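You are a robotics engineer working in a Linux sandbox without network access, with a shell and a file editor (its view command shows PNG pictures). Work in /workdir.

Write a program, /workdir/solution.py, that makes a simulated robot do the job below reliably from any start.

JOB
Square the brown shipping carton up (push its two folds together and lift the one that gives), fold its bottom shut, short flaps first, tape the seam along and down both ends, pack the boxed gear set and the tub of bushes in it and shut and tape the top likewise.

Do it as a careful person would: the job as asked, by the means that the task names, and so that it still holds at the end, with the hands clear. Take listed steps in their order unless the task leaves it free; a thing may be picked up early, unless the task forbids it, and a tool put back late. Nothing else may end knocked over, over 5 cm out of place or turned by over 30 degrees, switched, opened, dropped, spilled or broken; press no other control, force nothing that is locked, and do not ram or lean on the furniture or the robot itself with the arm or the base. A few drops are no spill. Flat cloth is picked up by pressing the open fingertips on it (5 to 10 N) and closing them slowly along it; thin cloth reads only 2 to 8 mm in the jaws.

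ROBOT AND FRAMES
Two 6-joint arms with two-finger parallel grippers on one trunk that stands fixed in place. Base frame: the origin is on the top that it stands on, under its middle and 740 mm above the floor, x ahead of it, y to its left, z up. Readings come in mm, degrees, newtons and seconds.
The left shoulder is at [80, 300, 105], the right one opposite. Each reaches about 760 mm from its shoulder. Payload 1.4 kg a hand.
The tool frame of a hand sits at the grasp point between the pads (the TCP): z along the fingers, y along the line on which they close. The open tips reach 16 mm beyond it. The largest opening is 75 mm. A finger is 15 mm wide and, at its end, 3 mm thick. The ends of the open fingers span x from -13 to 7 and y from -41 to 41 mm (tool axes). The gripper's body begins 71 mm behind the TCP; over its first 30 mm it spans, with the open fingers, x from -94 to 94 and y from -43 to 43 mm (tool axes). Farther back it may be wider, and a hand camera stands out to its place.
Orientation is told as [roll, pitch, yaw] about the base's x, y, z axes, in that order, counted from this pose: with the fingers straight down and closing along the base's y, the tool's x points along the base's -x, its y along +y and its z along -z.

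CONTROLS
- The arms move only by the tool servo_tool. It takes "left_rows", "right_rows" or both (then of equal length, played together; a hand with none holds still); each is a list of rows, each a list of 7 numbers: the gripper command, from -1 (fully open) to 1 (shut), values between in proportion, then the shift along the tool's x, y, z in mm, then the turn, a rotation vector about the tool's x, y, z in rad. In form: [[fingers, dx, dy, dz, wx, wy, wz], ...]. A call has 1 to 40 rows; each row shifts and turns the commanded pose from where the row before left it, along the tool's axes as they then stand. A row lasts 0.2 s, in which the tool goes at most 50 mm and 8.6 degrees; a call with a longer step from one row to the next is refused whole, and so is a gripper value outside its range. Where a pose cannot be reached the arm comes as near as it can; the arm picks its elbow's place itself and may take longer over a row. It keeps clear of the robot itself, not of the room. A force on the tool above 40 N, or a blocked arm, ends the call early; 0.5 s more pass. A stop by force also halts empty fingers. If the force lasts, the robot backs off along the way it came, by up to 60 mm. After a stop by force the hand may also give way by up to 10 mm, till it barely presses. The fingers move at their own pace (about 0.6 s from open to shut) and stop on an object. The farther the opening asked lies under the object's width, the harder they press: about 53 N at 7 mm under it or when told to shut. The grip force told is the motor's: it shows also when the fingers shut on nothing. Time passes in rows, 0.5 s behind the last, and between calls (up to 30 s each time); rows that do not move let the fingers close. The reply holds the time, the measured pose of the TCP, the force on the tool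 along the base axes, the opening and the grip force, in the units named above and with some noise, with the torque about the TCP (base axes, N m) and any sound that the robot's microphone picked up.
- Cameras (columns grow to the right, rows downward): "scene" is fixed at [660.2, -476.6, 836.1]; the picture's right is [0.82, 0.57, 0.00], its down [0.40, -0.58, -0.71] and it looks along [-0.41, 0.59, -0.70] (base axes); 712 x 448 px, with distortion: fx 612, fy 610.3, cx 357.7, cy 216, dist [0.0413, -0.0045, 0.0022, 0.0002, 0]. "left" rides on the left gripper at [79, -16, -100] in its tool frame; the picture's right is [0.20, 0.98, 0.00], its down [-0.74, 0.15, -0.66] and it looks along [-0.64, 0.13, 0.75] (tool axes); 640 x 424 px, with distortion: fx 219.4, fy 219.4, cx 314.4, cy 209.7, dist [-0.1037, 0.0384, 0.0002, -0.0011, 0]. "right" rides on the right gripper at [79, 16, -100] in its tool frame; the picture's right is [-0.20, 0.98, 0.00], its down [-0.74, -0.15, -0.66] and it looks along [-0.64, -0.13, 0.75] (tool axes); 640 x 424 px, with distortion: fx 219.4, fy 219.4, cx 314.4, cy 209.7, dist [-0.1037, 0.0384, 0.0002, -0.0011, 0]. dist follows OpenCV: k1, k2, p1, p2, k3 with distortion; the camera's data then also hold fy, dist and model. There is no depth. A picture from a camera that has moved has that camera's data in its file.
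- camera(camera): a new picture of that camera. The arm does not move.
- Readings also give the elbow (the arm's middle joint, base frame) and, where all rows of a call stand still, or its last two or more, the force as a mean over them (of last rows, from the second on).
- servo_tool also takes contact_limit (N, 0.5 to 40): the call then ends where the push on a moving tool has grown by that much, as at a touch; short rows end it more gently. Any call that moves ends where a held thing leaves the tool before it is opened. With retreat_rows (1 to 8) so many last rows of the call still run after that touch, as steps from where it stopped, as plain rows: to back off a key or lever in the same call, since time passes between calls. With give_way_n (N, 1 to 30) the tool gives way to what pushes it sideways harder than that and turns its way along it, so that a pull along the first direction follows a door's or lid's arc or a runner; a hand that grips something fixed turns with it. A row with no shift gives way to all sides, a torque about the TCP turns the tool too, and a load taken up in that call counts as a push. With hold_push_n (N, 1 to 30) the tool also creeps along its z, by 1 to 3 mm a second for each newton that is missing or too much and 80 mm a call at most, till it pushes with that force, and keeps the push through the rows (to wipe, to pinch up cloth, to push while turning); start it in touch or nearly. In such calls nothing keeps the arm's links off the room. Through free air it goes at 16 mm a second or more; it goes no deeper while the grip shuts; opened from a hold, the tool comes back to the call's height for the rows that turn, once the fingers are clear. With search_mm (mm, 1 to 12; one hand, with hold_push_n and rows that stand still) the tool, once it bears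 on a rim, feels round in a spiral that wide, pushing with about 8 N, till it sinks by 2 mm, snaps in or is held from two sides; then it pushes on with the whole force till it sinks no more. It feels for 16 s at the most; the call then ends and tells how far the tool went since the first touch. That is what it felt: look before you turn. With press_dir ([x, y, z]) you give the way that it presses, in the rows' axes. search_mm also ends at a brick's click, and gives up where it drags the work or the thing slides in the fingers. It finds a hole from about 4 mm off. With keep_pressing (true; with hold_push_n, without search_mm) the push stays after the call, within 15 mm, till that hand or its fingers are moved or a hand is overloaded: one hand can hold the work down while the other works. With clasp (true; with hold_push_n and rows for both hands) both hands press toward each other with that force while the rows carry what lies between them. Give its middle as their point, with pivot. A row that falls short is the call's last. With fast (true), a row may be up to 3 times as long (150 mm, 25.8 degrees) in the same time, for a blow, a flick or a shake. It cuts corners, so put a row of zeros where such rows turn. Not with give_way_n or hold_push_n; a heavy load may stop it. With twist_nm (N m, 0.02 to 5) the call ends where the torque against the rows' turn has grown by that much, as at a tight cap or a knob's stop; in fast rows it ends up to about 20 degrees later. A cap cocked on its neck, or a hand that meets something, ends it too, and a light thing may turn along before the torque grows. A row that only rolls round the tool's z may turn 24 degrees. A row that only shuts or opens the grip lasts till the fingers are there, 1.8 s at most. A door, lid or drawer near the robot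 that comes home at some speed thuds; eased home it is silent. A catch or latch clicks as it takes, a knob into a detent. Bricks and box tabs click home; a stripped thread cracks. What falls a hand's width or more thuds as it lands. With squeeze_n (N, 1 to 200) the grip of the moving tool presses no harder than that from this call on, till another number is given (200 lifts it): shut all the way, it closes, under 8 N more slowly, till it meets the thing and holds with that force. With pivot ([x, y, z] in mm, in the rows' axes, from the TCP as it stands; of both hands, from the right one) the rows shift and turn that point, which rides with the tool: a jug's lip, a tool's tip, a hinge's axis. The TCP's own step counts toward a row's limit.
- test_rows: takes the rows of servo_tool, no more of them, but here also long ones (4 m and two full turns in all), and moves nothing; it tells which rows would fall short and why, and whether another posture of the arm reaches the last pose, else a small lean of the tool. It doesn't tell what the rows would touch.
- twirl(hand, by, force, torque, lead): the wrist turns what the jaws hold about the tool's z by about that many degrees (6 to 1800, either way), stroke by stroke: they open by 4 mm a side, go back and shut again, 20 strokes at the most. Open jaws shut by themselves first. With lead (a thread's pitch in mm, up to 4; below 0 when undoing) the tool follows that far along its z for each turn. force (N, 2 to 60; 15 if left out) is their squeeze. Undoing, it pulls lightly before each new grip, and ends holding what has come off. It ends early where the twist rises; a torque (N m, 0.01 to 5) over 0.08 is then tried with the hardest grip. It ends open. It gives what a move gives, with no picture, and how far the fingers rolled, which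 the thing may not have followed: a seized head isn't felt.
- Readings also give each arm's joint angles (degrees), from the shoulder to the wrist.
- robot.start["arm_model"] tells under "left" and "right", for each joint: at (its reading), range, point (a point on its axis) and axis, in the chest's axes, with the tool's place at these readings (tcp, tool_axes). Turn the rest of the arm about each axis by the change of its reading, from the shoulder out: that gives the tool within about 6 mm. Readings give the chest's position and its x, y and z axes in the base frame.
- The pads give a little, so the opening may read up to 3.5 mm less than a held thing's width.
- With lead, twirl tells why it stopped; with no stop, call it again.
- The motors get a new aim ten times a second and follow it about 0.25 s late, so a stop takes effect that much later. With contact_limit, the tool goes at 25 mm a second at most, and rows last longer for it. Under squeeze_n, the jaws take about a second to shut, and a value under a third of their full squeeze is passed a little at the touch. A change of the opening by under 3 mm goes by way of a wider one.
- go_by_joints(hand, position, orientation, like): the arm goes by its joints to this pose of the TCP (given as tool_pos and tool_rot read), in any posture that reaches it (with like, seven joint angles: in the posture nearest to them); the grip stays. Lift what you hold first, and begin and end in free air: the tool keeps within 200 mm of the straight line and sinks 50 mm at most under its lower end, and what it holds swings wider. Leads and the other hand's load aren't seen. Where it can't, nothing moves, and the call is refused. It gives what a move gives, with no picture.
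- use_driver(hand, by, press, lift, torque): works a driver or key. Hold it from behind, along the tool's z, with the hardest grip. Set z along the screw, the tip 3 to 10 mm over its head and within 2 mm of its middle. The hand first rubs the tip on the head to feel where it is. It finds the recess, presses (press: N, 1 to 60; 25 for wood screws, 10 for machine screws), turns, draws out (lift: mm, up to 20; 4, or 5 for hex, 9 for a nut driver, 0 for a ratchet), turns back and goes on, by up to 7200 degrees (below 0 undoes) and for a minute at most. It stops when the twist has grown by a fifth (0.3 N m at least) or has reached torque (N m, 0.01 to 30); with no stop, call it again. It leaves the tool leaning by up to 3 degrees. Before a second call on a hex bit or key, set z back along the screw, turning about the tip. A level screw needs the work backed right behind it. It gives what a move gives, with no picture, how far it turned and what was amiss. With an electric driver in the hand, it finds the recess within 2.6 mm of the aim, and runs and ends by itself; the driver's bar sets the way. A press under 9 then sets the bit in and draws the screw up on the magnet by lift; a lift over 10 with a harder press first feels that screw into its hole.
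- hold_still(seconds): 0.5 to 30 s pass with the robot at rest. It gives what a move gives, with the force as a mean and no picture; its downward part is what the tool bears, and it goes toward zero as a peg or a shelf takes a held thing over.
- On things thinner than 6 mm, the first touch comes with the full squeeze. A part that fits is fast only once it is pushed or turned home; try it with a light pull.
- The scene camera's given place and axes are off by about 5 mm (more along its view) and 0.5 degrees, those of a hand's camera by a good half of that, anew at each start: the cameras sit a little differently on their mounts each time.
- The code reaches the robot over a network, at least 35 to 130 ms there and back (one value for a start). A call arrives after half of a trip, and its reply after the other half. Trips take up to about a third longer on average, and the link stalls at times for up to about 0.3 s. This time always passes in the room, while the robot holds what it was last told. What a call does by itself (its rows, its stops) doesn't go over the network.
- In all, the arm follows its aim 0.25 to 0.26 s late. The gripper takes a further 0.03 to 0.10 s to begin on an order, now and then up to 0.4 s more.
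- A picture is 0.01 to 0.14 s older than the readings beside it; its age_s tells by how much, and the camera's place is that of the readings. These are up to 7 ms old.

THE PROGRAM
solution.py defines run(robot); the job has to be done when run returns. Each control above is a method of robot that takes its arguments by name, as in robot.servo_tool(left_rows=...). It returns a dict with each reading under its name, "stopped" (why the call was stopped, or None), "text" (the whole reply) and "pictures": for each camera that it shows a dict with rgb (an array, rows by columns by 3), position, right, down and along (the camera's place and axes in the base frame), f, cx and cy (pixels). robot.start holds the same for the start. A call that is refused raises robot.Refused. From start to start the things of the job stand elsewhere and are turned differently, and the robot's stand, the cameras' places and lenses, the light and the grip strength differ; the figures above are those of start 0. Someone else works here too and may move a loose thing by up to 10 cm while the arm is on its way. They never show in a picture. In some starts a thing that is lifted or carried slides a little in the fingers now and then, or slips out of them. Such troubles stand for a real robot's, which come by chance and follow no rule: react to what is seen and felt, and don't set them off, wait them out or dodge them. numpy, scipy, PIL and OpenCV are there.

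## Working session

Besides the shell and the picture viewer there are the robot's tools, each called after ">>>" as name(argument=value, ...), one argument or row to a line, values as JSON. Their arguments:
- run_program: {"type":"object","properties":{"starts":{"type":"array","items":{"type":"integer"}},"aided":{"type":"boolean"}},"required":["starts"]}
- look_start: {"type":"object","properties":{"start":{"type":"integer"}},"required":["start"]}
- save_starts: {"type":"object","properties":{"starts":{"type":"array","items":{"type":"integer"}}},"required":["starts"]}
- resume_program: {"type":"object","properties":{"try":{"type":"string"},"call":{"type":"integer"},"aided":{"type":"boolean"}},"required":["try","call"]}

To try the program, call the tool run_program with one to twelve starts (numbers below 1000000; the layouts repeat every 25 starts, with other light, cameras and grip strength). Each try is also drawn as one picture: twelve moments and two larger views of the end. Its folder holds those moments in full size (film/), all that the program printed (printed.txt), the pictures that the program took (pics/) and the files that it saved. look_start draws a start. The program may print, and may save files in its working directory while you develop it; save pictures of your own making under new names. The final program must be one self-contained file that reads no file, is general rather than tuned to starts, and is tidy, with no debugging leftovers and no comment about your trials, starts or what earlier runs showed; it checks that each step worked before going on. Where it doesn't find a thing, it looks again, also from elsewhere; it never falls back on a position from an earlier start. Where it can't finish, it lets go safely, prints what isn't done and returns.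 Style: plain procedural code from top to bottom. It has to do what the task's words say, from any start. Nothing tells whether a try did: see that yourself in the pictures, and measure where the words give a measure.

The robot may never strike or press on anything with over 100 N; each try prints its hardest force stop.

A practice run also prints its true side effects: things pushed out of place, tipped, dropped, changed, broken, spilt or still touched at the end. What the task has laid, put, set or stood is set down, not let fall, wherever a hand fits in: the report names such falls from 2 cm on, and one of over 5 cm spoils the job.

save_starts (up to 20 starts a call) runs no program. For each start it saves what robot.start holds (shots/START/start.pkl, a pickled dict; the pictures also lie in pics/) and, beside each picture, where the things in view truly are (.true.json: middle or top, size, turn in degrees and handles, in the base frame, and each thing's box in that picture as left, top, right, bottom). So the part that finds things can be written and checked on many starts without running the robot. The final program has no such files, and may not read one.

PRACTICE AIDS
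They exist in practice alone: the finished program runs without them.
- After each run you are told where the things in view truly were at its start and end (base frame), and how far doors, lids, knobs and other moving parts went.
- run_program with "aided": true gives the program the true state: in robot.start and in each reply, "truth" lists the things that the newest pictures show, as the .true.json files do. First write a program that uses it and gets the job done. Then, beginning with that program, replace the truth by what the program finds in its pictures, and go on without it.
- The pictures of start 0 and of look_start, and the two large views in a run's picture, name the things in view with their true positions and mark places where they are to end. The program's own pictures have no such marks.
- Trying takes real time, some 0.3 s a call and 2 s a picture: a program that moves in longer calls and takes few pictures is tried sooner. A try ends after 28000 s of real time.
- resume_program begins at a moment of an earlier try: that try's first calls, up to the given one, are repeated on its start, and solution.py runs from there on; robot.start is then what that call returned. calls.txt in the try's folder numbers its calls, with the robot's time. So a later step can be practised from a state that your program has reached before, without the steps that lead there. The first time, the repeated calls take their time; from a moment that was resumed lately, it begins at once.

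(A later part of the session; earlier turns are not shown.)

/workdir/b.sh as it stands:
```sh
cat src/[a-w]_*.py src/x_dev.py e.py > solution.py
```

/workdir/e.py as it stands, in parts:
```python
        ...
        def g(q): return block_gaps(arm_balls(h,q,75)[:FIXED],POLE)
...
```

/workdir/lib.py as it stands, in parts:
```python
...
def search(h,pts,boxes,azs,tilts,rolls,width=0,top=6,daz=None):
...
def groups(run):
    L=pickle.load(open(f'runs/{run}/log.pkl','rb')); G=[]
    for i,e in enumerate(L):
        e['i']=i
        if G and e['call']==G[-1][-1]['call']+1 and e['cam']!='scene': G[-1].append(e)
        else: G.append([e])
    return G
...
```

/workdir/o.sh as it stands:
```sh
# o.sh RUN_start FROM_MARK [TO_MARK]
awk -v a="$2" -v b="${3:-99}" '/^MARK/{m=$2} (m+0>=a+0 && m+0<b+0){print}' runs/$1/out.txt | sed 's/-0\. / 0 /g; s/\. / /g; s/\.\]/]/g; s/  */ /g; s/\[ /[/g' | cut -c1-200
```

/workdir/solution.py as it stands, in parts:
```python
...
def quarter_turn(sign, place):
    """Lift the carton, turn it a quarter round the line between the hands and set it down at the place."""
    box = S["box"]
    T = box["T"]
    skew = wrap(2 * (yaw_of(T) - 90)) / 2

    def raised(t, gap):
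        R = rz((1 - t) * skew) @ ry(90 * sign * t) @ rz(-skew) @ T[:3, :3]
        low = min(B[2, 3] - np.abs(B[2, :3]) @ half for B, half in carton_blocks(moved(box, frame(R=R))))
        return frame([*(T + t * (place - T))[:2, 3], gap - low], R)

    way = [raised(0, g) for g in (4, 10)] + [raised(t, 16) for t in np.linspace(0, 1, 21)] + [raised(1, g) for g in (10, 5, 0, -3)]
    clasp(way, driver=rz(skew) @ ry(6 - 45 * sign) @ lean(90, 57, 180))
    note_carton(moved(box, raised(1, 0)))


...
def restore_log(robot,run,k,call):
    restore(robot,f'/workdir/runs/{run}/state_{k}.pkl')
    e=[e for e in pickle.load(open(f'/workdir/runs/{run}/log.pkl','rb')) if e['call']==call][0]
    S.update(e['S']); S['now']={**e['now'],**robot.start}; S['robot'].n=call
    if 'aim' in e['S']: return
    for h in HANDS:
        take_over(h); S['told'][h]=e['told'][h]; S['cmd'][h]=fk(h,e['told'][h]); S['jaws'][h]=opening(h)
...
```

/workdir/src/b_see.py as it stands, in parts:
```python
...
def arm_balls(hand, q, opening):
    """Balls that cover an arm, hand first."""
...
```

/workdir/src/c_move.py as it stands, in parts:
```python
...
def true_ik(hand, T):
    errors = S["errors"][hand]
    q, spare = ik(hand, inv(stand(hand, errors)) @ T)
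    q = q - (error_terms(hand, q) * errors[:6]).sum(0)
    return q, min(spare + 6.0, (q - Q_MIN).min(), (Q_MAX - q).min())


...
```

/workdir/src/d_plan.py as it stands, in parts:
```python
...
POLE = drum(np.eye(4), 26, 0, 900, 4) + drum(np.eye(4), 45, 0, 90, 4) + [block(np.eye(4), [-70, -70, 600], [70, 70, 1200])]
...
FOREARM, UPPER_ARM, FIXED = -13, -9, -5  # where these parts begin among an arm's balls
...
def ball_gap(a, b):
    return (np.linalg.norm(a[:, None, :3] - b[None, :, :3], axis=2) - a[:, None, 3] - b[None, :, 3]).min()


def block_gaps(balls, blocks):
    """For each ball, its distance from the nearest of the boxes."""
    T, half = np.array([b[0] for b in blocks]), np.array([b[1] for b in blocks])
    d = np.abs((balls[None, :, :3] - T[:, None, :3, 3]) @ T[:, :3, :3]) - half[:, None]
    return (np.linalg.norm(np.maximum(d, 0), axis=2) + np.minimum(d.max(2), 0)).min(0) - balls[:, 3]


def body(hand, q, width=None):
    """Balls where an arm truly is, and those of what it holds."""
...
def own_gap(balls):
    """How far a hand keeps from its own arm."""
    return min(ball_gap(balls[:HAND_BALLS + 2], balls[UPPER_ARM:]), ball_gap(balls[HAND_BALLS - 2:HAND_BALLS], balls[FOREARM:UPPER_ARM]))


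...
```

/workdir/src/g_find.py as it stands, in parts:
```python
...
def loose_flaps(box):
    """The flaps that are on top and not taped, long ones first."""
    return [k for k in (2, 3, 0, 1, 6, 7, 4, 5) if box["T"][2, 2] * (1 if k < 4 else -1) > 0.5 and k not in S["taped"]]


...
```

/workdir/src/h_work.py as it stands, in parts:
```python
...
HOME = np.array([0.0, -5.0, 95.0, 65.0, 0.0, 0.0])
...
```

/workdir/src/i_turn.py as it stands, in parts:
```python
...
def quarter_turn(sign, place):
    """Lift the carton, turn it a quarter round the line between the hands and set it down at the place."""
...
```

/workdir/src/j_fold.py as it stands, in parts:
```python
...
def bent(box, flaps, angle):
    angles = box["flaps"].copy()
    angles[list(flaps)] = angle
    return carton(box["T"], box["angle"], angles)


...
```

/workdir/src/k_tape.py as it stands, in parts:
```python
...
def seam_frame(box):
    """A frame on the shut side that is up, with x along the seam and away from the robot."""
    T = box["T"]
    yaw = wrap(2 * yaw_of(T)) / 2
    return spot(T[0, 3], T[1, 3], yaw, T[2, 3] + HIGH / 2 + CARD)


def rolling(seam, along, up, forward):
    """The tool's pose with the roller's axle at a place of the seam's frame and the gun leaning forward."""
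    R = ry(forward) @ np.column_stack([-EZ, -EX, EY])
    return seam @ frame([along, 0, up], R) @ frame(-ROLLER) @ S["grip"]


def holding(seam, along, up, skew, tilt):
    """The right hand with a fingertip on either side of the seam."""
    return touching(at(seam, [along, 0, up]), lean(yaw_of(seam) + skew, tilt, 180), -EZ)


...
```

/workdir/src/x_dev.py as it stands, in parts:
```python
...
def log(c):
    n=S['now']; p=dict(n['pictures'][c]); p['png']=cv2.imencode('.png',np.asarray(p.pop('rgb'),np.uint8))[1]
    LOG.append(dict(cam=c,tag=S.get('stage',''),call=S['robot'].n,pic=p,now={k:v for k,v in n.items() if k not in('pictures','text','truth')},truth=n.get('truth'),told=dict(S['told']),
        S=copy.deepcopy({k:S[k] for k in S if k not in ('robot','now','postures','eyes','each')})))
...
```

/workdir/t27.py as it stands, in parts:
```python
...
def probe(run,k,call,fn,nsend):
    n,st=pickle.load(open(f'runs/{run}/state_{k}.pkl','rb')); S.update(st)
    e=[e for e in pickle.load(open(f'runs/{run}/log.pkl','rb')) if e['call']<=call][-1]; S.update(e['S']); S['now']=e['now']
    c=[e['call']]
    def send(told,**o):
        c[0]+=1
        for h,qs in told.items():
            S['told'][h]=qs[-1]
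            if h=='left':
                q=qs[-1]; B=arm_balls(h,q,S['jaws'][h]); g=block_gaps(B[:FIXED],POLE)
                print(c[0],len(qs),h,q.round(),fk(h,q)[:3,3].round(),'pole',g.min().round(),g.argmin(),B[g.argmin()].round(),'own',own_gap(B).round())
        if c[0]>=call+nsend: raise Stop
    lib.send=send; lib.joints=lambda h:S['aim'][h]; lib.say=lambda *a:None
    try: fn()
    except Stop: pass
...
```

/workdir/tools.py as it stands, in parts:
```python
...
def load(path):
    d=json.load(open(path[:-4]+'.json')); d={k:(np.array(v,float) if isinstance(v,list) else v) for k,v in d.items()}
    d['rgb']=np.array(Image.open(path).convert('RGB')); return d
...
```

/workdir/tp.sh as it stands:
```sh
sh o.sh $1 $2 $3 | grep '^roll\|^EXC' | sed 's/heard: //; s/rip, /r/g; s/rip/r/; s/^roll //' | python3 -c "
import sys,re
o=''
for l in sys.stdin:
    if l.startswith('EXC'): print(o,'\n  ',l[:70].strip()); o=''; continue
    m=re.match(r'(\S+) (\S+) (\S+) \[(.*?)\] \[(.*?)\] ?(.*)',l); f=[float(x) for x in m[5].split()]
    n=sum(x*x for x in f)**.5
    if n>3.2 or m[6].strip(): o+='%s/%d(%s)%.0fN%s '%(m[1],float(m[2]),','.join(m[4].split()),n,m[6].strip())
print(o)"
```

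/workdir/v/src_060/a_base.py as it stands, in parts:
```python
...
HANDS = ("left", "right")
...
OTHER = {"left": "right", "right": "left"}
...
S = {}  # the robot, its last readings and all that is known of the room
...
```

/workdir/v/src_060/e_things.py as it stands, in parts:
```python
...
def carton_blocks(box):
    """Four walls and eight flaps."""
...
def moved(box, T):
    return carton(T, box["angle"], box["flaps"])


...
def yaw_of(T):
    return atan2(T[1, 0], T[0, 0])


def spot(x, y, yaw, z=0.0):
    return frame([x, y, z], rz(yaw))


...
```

```bash
cd /workdir && python3 - <<'EOF'
from lib import *
import re
for q in ([-82,48,60,62,1,-5],[-83,33,81,50,-34,59]):
    A=arm_balls('left',np.array(q,float),75); B=arm_balls('right',HOME+[-25,-20,15,0,0,0],75)[FIXED:]
    d=np.linalg.norm(A[:,None,:3]-B[None,:,:3],axis=2)-A[:,None,3]-B[None,:,3]; print(d.min(0).round(),d.argmin(0),A[31].round())
for h,way,t in pickle.load(open('runs/085_start30/body.pkl','rb')):
    if 'body' in t:
        w=way[int(re.search(r"rows? (\d+)",t)[1])-1]; A=arm_balls(h,w,75)[:FIXED]; g=block_gaps(A,POLE); B=arm_balls(OTHER[h],HOME,75)[FIXED:]
        print(h[0],g.min().round(),g.argmin(),ball_gap(A,B).round(),A[31].round(),end=' | ')
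EOF
```

```text
[ 37.  17.  30. -14.  93.] [32 19 19 11 19] [ 86. -69. 111.  19.]
[ 32.  43.  56. -20. 125.] [18 18  6  0  6] [157. -77.  89.  19.]
l -15.0 19 91.0 [167.  67. 119.  19.] | r 9.0 37 -7.0 [ 68.  31. 108.  19.] | l -30.0 34 125.0 [110. 107. 151.  19.] | r -36.0 23 114.0 [163.  19. 220.  19.] | l -29.0 34 46.0 [ 16. -26. 126.  19.] | l -6.0 31 52.0 [  4. -42. 103.  19.] | l -12.0 31 60.0 [50. -3. 73. 19.] | 
```

```bash
cd /workdir && for s in 26 28 37 42 46 47; do sh o.sh 084_start$s 3 4 | grep -B1 -A3 '^slack' | grep -v '^--' | paste - - - - - | sed -n 2p | cut -c1-220; done; cat > t28.py <<'EOF'
from lib import *
import lib
run,k,call='079_start6',3,187
n,st=pickle.load(open(f'runs/{run}/state_{k}.pkl','rb')); S.update(st)
e=[e for e in pickle.load(open(f'runs/{run}/log.pkl','rb')) if e['call']<=call][-1]; S.update(e['S']); S['now']=e['now']
box=S['box']; W=[]
def send(told,**o):
    for h,qs in told.items(): S['told'][h]=qs[-1]
def follow_(paths,pushes=None,**o):
    if len(paths)==2 and len(paths['left'])>20:
        for i in range(0,len(paths['left']),2):
            s='%d '%i
            for h in HANDS:
                q=paths[h][i]; B=body(h,q,S['jaws'][h])[0][8:]; g=block_gaps(B,carton_blocks(moved(box,W[i]))); s+=f"{h[0]} {q.round()} {g.min():.0f} b{g.argmin()+8} {B[g.argmin()].round()} "
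            print(s.replace('. ',' ').replace('  ',' '))
    for h in paths: S['aim'][h]=paths[h][-1]
c0=lib.clasp
def clasp_(way,**k): W.extend(way); c0(way,**k)
lib.clasp=clasp_; lib.follow=follow_; lib.send=send; lib.joints=lambda h:S['aim'][h]; lib.onwalls=lib.tell=lambda:0
quarter_turn(1,spot(225,85,90))
EOF
python3 t28.py
```

```text
easiest left 26 [-65 58 -80]	slack 7.2	 on [2 -7 24] [10 -7 5]	 on [-15 -6 3] [18 -8 -5]	 T [226 86 124] rpy [0 0 87] a 96.4 [2 0 0 0 0 0 3 -3]
easiest left 31 [-65 58 -80]	slack 3.1	 on [-3 -7 1] [8 -11 -10]	 on [-3 -5 -5] [6 -12 -7]	 T [234 90 124] rpy [0 0 87] a 95.2 [1 0 0 0 0 0 3 -1]
easiest left 34 [-65 58 -80]	slack 8.8	 on [4 -10 -2] [0 -3 -10]	 on [1 -9 -9] [2 -6 -8]	 T [235 83 126] rpy [0 1 -92] a 87.3 [0 0 0 0 1 0 0 -0]
easiest left 28 [-65 50 -80]	slack 3.9	 on [3 -12 11] [11 -6 -8]	 on [14 -11 -11] [14 -6 -9]	 T [225 84 126] rpy [0 -1 82] a 103.2 [1 0 0 0 0 0 0 -0]
easiest left 27 [-65 58 -80]	slack 2.1	 on [0 -13 4] [8 -6 -3]	 on [-2 -12 -3] [15 -6 -9]	 T [231 82 124] rpy [0 0 85] a 97.0 [1 0 0 0 0 0 0 -0]
easiest left 21 [-65 50 -80]	slack 8.2	 on [1 -10 1] [-4 -3 -5]	 on [-49 -10 -0] [-9 -9 -5]	 T [184 85 124] rpy [0 0 -72] a 66.6 [-1 1 1 1 1 0 0 0]
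easiest left 25 [-65.  50. -80.]
slack -0.4
0 l [ 18 -25 146 52 -50 -23.] 7 b47 [ 62 225 34 48.] r [ 58 -35 165 -11  8 -45.] 18 b18 [134 -54 134 13.] 
2 l [ 18 -26 144 56 -50 -23.] 7 b47 [ 62 225 34 48.] r [ 58 -37 162 -7  8 -45.] 18 b18 [134 -54 146 13.] 
4 l [ 18 -27 140 60 -50 -23.] 6 b47 [ 62 225 34 48.] r [ 53 -37 154  5 16 -40.] 19 b18 [143 -54 178 13.] 
6 l [ 18 -28 137 64 -50 -23.] 21 b31 [128 235 230 19.] r [ 48 -34 146 14 23 -36.] 19 b18 [154 -54 206 13.] 
8 l [ 18 -28 134 67 -50 -23.] 22 b9 [222 229 180 12.] r [ 44 -30 139 22 31 -33.] 19 b18 [166 -55 229 13.] 
10 l [ 18 -28 132 70 -50 -23.] 22 b9 [222 229 190 12.] r [ 40 -26 133 29 38 -31.] 19 b18 [180 -55 247 13.] 
12 l [ 18 -28 130 71 -50 -23.] 22 b9 [222 229 196 12.] r [ 37 -21 128 36 44 -29.] 19 b18 [195 -55 260 13.] 
14 l [ 18 -28 130 72 -50 -23.] 22 b9 [222 229 200 12.] r [ 34 -16 123 41 50 -27.] 19 b18 [211 -55 267 13.] 
16 l [ 18 -28 130 72 -50 -23.] 22 b9 [222 229 199 12.] r [ 32 -11 120 46 55 -26.] 19 b18 [227 -55 267 13.] 
18 l [ 18 -28 131 71 -50 -23.] 23 b9 [222 229 195 12.] r [ 30 -6 118 50 61 -26.] 20 b18 [243 -55 262 13.] 
20 l [ 18 -28 132 69 -50 -23.] 23 b9 [222 229 187 12.] r [ 29  0 116 55 65 -27.] 20 b18 [259 -55 250 13.] 
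22 l [ 18 -28 135 67 -50 -23.] 23 b9 [222 229 177 12.] r [ 27  7 114 59 70 -29.] 20 b18 [274 -55 233 13.] 
24 l [ 18 -28 137 64 -50 -23.] 23 b9 [222 229 166 12.] r [ 27  8 116 57 70 -29.] 20 b18 [274 -55 222 13.] 
26 l [ 18 -27 139 62 -50 -23.] 23 b9 [222 229 157 12.] r [ 27  8 117 55 70 -29.] 20 b18 [274 -55 214 13.] 
```

```bash
cd /workdir && cat > e.py <<'EOF'
def easiest(*a,**k): return (-80,56,-60)
def trial(robot):
    restore_log(robot,'079_start6',3,187)
    S['split']=6; S['cams']=['scene']
    S['each']=onwalls
    place = spot(S["bench"][0, 3], 85, 90); axis=S["box"]["T"][:3, 2]
    quarter_turn(-np.sign(axis[0]), place)
EOF
sh b.sh; sed -i 's/ry(6 - 45/ry(14 - 45/' solution.py
```

```text
(no output)
```

>>> resume_program(
  try="079_start6",
  call=187,
  aided=true,
)

```text
start 6: the program ran to its end; ended at 372 s after 16 calls; force stops 0; side effects: none; picture: runs/086_start6/film.png
truly, at the start (base frame, mm): boxed gear set middle [175.0, 201.0, 18.0], turned -137.0 degrees; brown shipping carton inside top [95.0, -91.0, 79.0], turned -101.0 degrees; tub of bushes middle [144.0, 93.0, 19.0], turned 86.0 degrees; brown shipping carton back top flap middle [191.0, -264.0, 11.0], turned to 0.0 degrees (shut 90.0, open 0.0); red tape gun middle [224.0, -470.0, 29.0], turned 11.0 degrees; brown shipping carton front top flap middle [221.0, -117.0, 2.0], turned to 0.0 degrees (shut 90.0, open 0.0); brown shipping carton back wall middle [107.0, -247.0, 11.0], turned to 178.0 degrees (shut 90.0, open 0.0); carton leaflet middle [464.0, -108.0, 133.0], turned -100.0 degrees; brown shipping carton left top flap middle [223.0, -86.0, 8.0], turned to 0.0 degrees (shut 90.0, open 0.0); brown shipping carton left wall middle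 [142.0, -70.0, 8.0], turned to 2.0 degrees (shut 90.0, open 0.0); brown shipping carton right bottom flap middle [20.0, -260.0, 4.0], turned to -0.0 degrees (shut 90.0, open 0.0); brown shipping carton back bottom flap middle [22.0, -230.0, 11.0], turned to 0.0 degrees (shut 90.0, open 0.0); brown shipping carton front bottom flap middle [51.0, -83.0, 2.0], turned to 0.0 degrees (shut 90.0, open 0.0); blue motor lead middle [149.0, 520.0, 3.0]; brown shipping carton left bottom flap middle [61.0, -54.0, 8.0], turned to 0.0 degrees (shut 90.0, open 0.0); blue plug middle [25.0, 494.0, 7.0], turned 90.0 degrees
truly, at the end (base frame, mm): brown shipping carton middle [137.0, 86.0, 124.0], turned -91.0 degrees; brown shipping carton inside top [214.0, 85.0, 166.0], turned -91.0 degrees; tub of bushes middle [419.0, 193.0, 19.0], turned 88.0 degrees; brown shipping carton right wall middle [212.0, -27.0, 124.0], turned to 85.7 degrees (shut 90.0, open 0.0); brown shipping carton left wall middle [216.0, 186.0, 124.0], turned to 85.7 degrees (shut 90.0, open 0.0); brown shipping carton right top flap middle [212.0, -27.0, 42.0], turned to 0.0 degrees (shut 90.0, open 0.0); brown shipping carton left bottom flap middle [216.0, 186.0, 206.0], turned to 0.0 degrees (shut 90.0, open 0.0); brown shipping carton left top flap middle [216.0, 185.0, 42.0], turned to 1.2 degrees (shut 90.0, open 0.0); brown shipping carton right bottom flap middle [212.0, -27.0, 206.0], turned to 0.7 degrees (shut 90.0, open 0.0); brown shipping carton back wall middle [290.0, 73.0, 124.0], turned to 94.3 degrees (shut 90.0, open 0.0); brown shipping carton back top flap middle [290.0, 73.0, 38.0], turned to 0.0 degrees (shut 90.0, open 0.0); brown shipping carton front bottom flap middle [137.0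, 86.0, 210.0], turned to 0.2 degrees (shut 90.0, open 0.0); brown shipping carton back bottom flap middle [290.0, 73.0, 210.0], turned to 0.0 degrees (shut 90.0, open 0.0); brown shipping carton front top flap middle [138.0, 86.0, 38.0], turned to 0.5 degrees (shut 90.0, open 0.0); carton leaflet middle [464.0, -108.0, 133.0], turned -100.0 degrees; blue motor lead middle [149.0, 520.0, 3.0]
truly, parts that move: brown shipping carton back top flap turns from 90 (shut) to 0 (open) degrees: 0 at the start, 0 to 0 on the way, 0 at the end; brown shipping carton front top flap turns from 90 (shut) to 0 (open) degrees: 0 at the start, 0 to 0.5 on the way, 0.5 at the end; brown shipping carton back wall turns from 90 (shut) to 0 (open) degrees: 178 at the start, 88.5 to 178 on the way, 94.3 at the end; brown shipping carton left top flap turns from 90 (shut) to 0 (open) degrees: 0 at the start, 0 to 1.2 on the way, 1.2 at the end; brown shipping carton left wall turns from 90 (shut) to 0 (open) degrees: 2 at the start, 2 to 91.5 on the way, 85.7 at the end; brown shipping carton right bottom flap turns from 90 (shut) to 0 (open) degrees: -0 at the start, -0 to 0.7 on the way, 0.7 at the end; brown shipping carton back bottom flap turns from 90 (shut) to 0 (open) degrees: 0 at the start, 0 to 0 on the way, 0 at the end; brown shipping carton front bottom flap turns from 90 (shut) to 0 (open) degrees: 0 at the start, 0 to 0.2 on the way, 0.2 at the end
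```

```bash
cd /workdir; sh o.sh 086_start6 0; for a in "26 9" "28 4 5" "46 4 5" "46 9"; do echo "== $a"; sh tp.sh 084_start$a | cut -c1-520; sh o.sh 084_start$a | grep '^tape'; done
```

```text
slack 6.7
 on [2 -11 -10] [-4 -2 -19]
 on [1 -10 -11] [-5 -4 -18]
 T [219 80 121] rpy [79 0 -90] a 84.1 [0 0 0 0 1 0 0 0]
 on [-4 -10 -12] [-1 -4 -17]
 T [217 80 154] rpy [50 1 -90] a 85.3 [0 0 0 0 1 0 0 0]
 on [-9 -11 -10] [3 -4 -15]
 T [215 80 160] rpy [23 2 -92] a 86.1 [0 1 0 0 1 0 0 0]
 on [-13 -11 -7] [4 -4 -12]
 T [214 79 135] rpy [1 1 -91] a 84.5 [0 1 0 0 1 0 0 0]
 on [-13 -11 -6] [4 -4 -12]
 T [214 79 124] rpy [0 0 -91] a 85.6 [0 1 0 0 1 0 0 0]
 on [-13 -11 -6] [4 -4 -12]
 T [214 79 124] rpy [0 0 -91] a 85.6 [0 1 0 0 1 0 0 0]
real 43 cpu 1 MB 149
== 26 9
-137/-53(-138,-4,-53)5N -121/-53(-126,-2,-44)4N -121/-53(-120,-1,-45)8Nr -119/-9(-111,-1,2)6Nrr -94/12(-84,7,9)6N -55/12(-45,6,6)6Nr -17/12(-8,-2,5)4Nrrr 22/12(33,-7,9)4Nrr 60/12(76,-7,7)4Nrr 121/-13(77,11,14)3Nrsnap 121/-53(49,19,8)6N 121/-53(45,17,7)8N 121/-53(45,16,6)9N 121/-53(30,18,7)8N 121/-53(16,19,7)10N 121/-53(10,18,5)14N 121/-53(31,-3,0)14N 129/-53(89,-21,3)13N  
   EXC Trouble('the tape does not lie along the seam and down both ends')
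-121/-53(-121,-1,-51)6Nr -119/-9(-116,4,-13)6Nr -119/23(-112,1,18)4N -94/12(-85,1,8)7Nr -55/12(-45,3,5)8Nr -17/12(-2,-1,4)7Nrrr 22/12(35,-5,7)6Nrr 60/12(73,-3,7)6Nrr 94/12(103,-2,6)5Nrr 121/-13(121,2,-11)8Nr 121/-53(121,-17,-13)15N 121/-53(121,7,-51)8Nr 121/-53(120,9,-53)8N 121/-53(122,7,-52)7Nsnap 
tape [75 74 76 80 78 79 81 81 79 80 80 79 79 78 78 77 67]
tape [-2 -2 -2 -2 -1 -1]
tape [76 75 77 80 80 80 81 80 80 80 80 80 78 79 79 79 77]
tape [52 53 52 53 54 53]
== 28 4 5
-137/-53(-137,2,-52)3N -121/-53(-121,0,-51)7Nr -119/-9(-117,1,-9)7Nr -94/12(-91,1,17)11Nr -55/12(-42,0,15)11Nr -17/12(0,-3,15)10Nrr 22/12(39,-4,17)11Nrrr 60/12(74,-1,17)10Nr 94/12(103,2,16)11Nrr 108/12(115,2,16)10N 121/-13(129,1,-14)5N 121/-13(126,1,-13)9Nr 121/-53(125,0,-50)9Nrr 121/-53(122,1,-53)8Nsnap 129/-53(130,4,-54)4N  
   EXC Trouble('the tape does not lie along the seam and down both ends')
-121/-53(-119,2,-52)6Nr -119/-9(-117,1,-8)6Nr -94/12(-88,3,12)7Nr -55/12(-42,2,9)8Nr -17/12(-10,-1,9)8Nrr 22/12(29,-5,12)6Nrr 60/12(68,1,11)7Nrr 94/12(99,-1,11)5Nrr 121/-13(119,-2,-8)6Nr 121/-53(119,-2,-48)7Nrr 121/-53(116,1,-48)6Nsnap 
tape [83 80 83 83 82 81 82 80 80 80 80 79 78 79 80 81 83]
tape [22 21 22 23 26 29]
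tape [81 81 83 83 84 82 81 82 80 79 80 79 78 79 80 81 82]
tape [24 25 26 28 31 32]
== 46 4 5
-121/-53(-122,-1,-50)4N -121/-53(-120,2,-50)6Nr -119/-9(-117,2,-9)6Nr -94/12(-88,5,10)7Nr -55/12(-38,4,9)8Nrr -17/12(-7,-1,7)7Nrr 22/12(29,-3,10)7Nrr 60/12(71,-3,10)6Nrr 94/12(101,-2,10)5Nr 121/-13(119,-2,-1)7Nr 121/-53(119,-16,-10)14N 121/-53(118,-9,-11)14N 121/-53(117,-7,-11)16N 121/-53(116,-6,-8)15N 121/-53(116,-6,-7)15N 121/-53(116,-6,-7)15N 121/-53(116,-6,-5)13N 129/-53(121,-6,-4)12N  
   EXC Trouble('the tape does not lie along the seam and down both ends')
-121/-53(-120,1,-49)7Nr -119/-9(-115,1,-7)6Nr -94/12(-86,5,9)7Nr -55/12(-38,3,8)7Nr -17/12(-3,-2,8)6Nrr 22/12(32,-3,9)7Nrr 60/12(73,-3,10)6Nrr 94/12(101,-2,10)5Nr 121/-13(120,0,-7)6Nr 121/-53(120,-1,-47)7Nrr 121/-53(120,-1,-48)6N 121/-53(123,0,-48)6Nsnap  
   EXC Trouble('the tape does not lie along the seam and down both ends')
-137/-53(-139,-2,-54)3N -121/-53(-119,0,-47)7Nr -119/-9(-115,0,-0)6Nrr -94/19(-87,0,25)3N -94/12(-85,5,10)6Nr -55/12(-38,2,10)7Nrr -17/12(-6,-1,8)6Nrr 22/12(33,-5,11)7Nrr 60/12(69,-1,11)5Nrr 94/12(102,-3,11)5Nrr 121/-13(120,-2,-7)6Nr 121/-53(120,-2,-49)7Nrr 121/-53(120,-1,-47)6N 121/-53(122,-1,-46)6Nsnap 
tape [83 81 82 82 82 83 80 80 81 79 75 75 78 78 77 78 78]
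tape [33 21 9 3 0 -2]
tape [82 82 83 83 81 82 81 81 80 75 75 75 77 77 77 79 80]
tape [22 23 22 23 24 26]
tape [84 82 83 82 82 81 81 79 80 75 75 75 77 77 76 78 80]
tape [24 23 22 24 24 26]
== 46 9
-137/-53(-138,-2,-51)3N -121/-53(-121,1,-54)6Nr -119/-9(-116,0,-10)7Nsnap, rr -119/3(-116,-1,0)5N -94/12(-92,-1,12)6Nr -55/12(-45,-1,9)7Nrr -17/12(-7,-2,10)7Nrr 22/12(33,-4,11)6Nrr 60/12(67,0,11)7Nrr 94/12(95,0,11)6Nrr 108/12(110,-1,11)7N 121/-13(124,0,-13)6Nr 121/-53(124,-1,-53)7Nrsnap, r 121/-53(123,-1,-52)6N 121/-53(126,-1,-51)7Nsnap  
   EXC Trouble('the tape does not lie along the seam and down both ends')
-121/-53(-120,0,-48)6Nr -119/-9(-111,2,-8)6Nr -94/12(-89,5,8)7Nr -55/12(-39,3,6)7Nrr -17/12(-6,-1,6)8Nrr 22/12(34,-1,8)7Nrr 60/12(72,-3,8)7Nrr 94/12(103,-2,8)5Nrr 108/12(131,1,-3)3N 121/-13(131,-2,-9)3Nr 121/-13(127,-1,-8)7N 121/-53(128,-4,-45)8Nr 121/-53(127,1,-48)6Nsnap, rsnap, r 
tape [80 79 80 81 81 80 81 80 78 79 79 79 78 78 78 75 78]
tape [22 21 20 20 19 19]
```

```bash
cd /workdir && for a in "26 9" "28 4 5" "46 4 5" "46 9" "42 4 5"; do sh o.sh 084_start$a | grep -A1 '^roll 60' | grep easiest | tr '\n' ' '; sh o.sh 084_start$a | grep '^grip' | sed -n 2p | cut -d']' -f3-; done; sh o.sh 084_start26 9 | grep -A8 -m1 '^roll 60' | cut -c1-70; cat > t29.py <<'EOF'
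from lib import *
import lib
lib.say=lambda *a:None
for run,k in (('084_start26',9),('084_start46',4),('084_start28',4)):
    L=[e for e in pickle.load(open(f'runs/{run}/log.pkl','rb')) if e['tag']==k and e['S']['holds']['left']=='gun' and e['S']['push']['right'][2]<-5]
    e=L[0]; S.update(e['S']); S['now']=e['now']; seam=seam_frame(S['box']); box=bent(S['box'],loose_flaps(S['box']),90)
    print(run,e['call'],seam[:3,3],yaw_of(seam))
    for c in ((45,35),):
      R=body('right',true_ik('right',holding(seam,-55,0,*c))[0],75)[0]
      for p in ((60,12,40),(94,12,48),(121,11,50),(121,-13,52),(121,-53,52),(121,-53,30)):
        q,sp=true_ik('left',rolling(seam,*p)); B,H=body('left',q,22); A=np.vstack([B,H])
        d=np.linalg.norm(A[:,None,:3]-R[None,:,:3],axis=2)-A[:,None,3]-R[None,:,3]; i,j=np.unravel_index(d.argmin(),d.shape)
        g=block_gaps(B,carton_blocks(box))
        print(' ',c,p,q.round(),round(sp),'arm',round(d.min()),i,j,'carton',round(g.min()),g.argmin(),'own',round(own_gap(B)),'gun-arm',round(ball_gap(H,B[FOREARM:])))
EOF
python3 t29.py
```

```text
easiest right 23 [45 35] easiest right 22 [45 35]  0.34 [-57.9 -17.2 27.4] 2.1
easiest right 24 [45 35] easiest right 24 [45 35]  0.67 [-53.2 -16.7 24.2] -4.6
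easiest right 22 [45 35] easiest right 23 [45 35] easiest right 25 [45 35]  0.63 [-59.8 -18.8 15.9] -3.2
easiest right 24 [45 35] easiest right 22 [45 35]  0.38 [-55.6 -17.3 23.6] -5.5
easiest right 23 [45 35]  0.5 [-56.8 -17.3 21.1] -4.6
roll 60 12.0 40.0 [76 -7 7] [-0.9 2.9 -2.5] heard: rip, rip
easiest right 23 [45 35]
roll 94 12.0 48 [118 -5 -1] [-0.5 1.7 -1.1] 
roll 108 12.0 48 [134 -4 -2] [-0.8 1.6 -1.3] 
roll 121 11.0 50 [132 -1 14] [-0.5 1.7 0.9] 
roll 130 -12 52 [123 4 3] [-0.3 1.6 0.1] 
roll 133 -15 52 [123 4 -2] [0.1 0.9 -0.1] 
roll 136 -18 52 [128 1 -5] [-0.2 0.6 -0.5] 
roll 139 -21 52 [130 1 -8] [-0.3 0.6 -0.6] 
084_start26 525 [248.   91.2 102. ] 41.858478714874366
  (45, 35) (60, 12, 40) [ 11. -25. 132.  -9. -61. -35.] 27 arm 25 53 19 carton 101 47 own 102 gun-arm 171
  (45, 35) (94, 12, 48) [ 18. -12. 128. -18. -68. -43.] 20 arm 72 53 19 carton 101 47 own 89 gun-arm 156
  (45, 35) (121, 11, 50) [ 20.  -5. 123. -21. -70. -44.] 18 arm 102 53 19 carton 101 47 own 84 gun-arm 151
  (45, 35) (121, -13, 52) [ 21.  -1. 127. -28. -71. -46.] 17 arm 108 53 19 carton 101 47 own 84 gun-arm 149
  (45, 35) (121, -53, 52) [ 21.   3. 133. -38. -71. -46.] 17 arm 113 54 19 carton 91 31 own 86 gun-arm 150
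  (45, 35) (121, -53, 30) [ 14. -19. 138. -21. -63. -24.] 25 arm 63 54 19 carton 76 31 own 115 gun-arm 177
084_start46 269 [245.7  97.2 173.1] 39.47934882180448
  (45, 35) (60, 12, 40) [  8. -25. 120. -11. -59. -45.] 29 arm 25 53 19 carton 87 47 own 98 gun-arm 154
  (45, 35) (94, 12, 48) [ 14. -13. 117. -19. -65. -53.] 23 arm 71 53 19 carton 87 47 own 84 gun-arm 140
  (45, 35) (121, 11, 50) [ 17.  -6. 113. -22. -67. -56.] 21 arm 102 53 19 carton 87 47 own 79 gun-arm 135
  (45, 35) (121, -13, 52) [ 17.  -4. 118. -29. -68. -57.] 20 arm 108 53 19 carton 87 47 own 79 gun-arm 134
  (45, 35) (121, -53, 52) [ 17.  -2. 125. -38. -68. -57.] 20 arm 113 54 19 carton 76 31 own 82 gun-arm 135
  (45, 35) (121, -53, 30) [ 11. -20. 128. -24. -62. -36.] 26 arm 63 54 19 carton 60 31 own 108 gun-arm 157
084_start28 290 [246.5  95.1 173. ] 41.00032493310093
  (45, 35) (60, 12, 40) [ 10. -28. 124. -12. -57. -43.] 31 arm 24 53 19 carton 95 47 own 100 gun-arm 162
  (45, 35) (94, 12, 48) [ 17. -16. 121. -21. -63. -52.] 25 arm 71 53 19 carton 95 47 own 86 gun-arm 148
  (45, 35) (121, 11, 50) [ 19.  -9. 117. -24. -65. -54.] 23 arm 101 53 19 carton 95 47 own 81 gun-arm 142
  (45, 35) (121, -13, 52) [ 20.  -7. 122. -31. -66. -56.] 22 arm 108 53 19 carton 95 47 own 80 gun-arm 141
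  (45, 35) (121, -53, 52) [ 20.  -5. 129. -41. -66. -56.] 22 arm 113 54 19 carton 70 31 own 83 gun-arm 141
  (45, 35) (121, -53, 30) [ 13. -23. 132. -27. -60. -35.] 28 arm 62 54 19 carton 55 31 own 109 gun-arm 163
```

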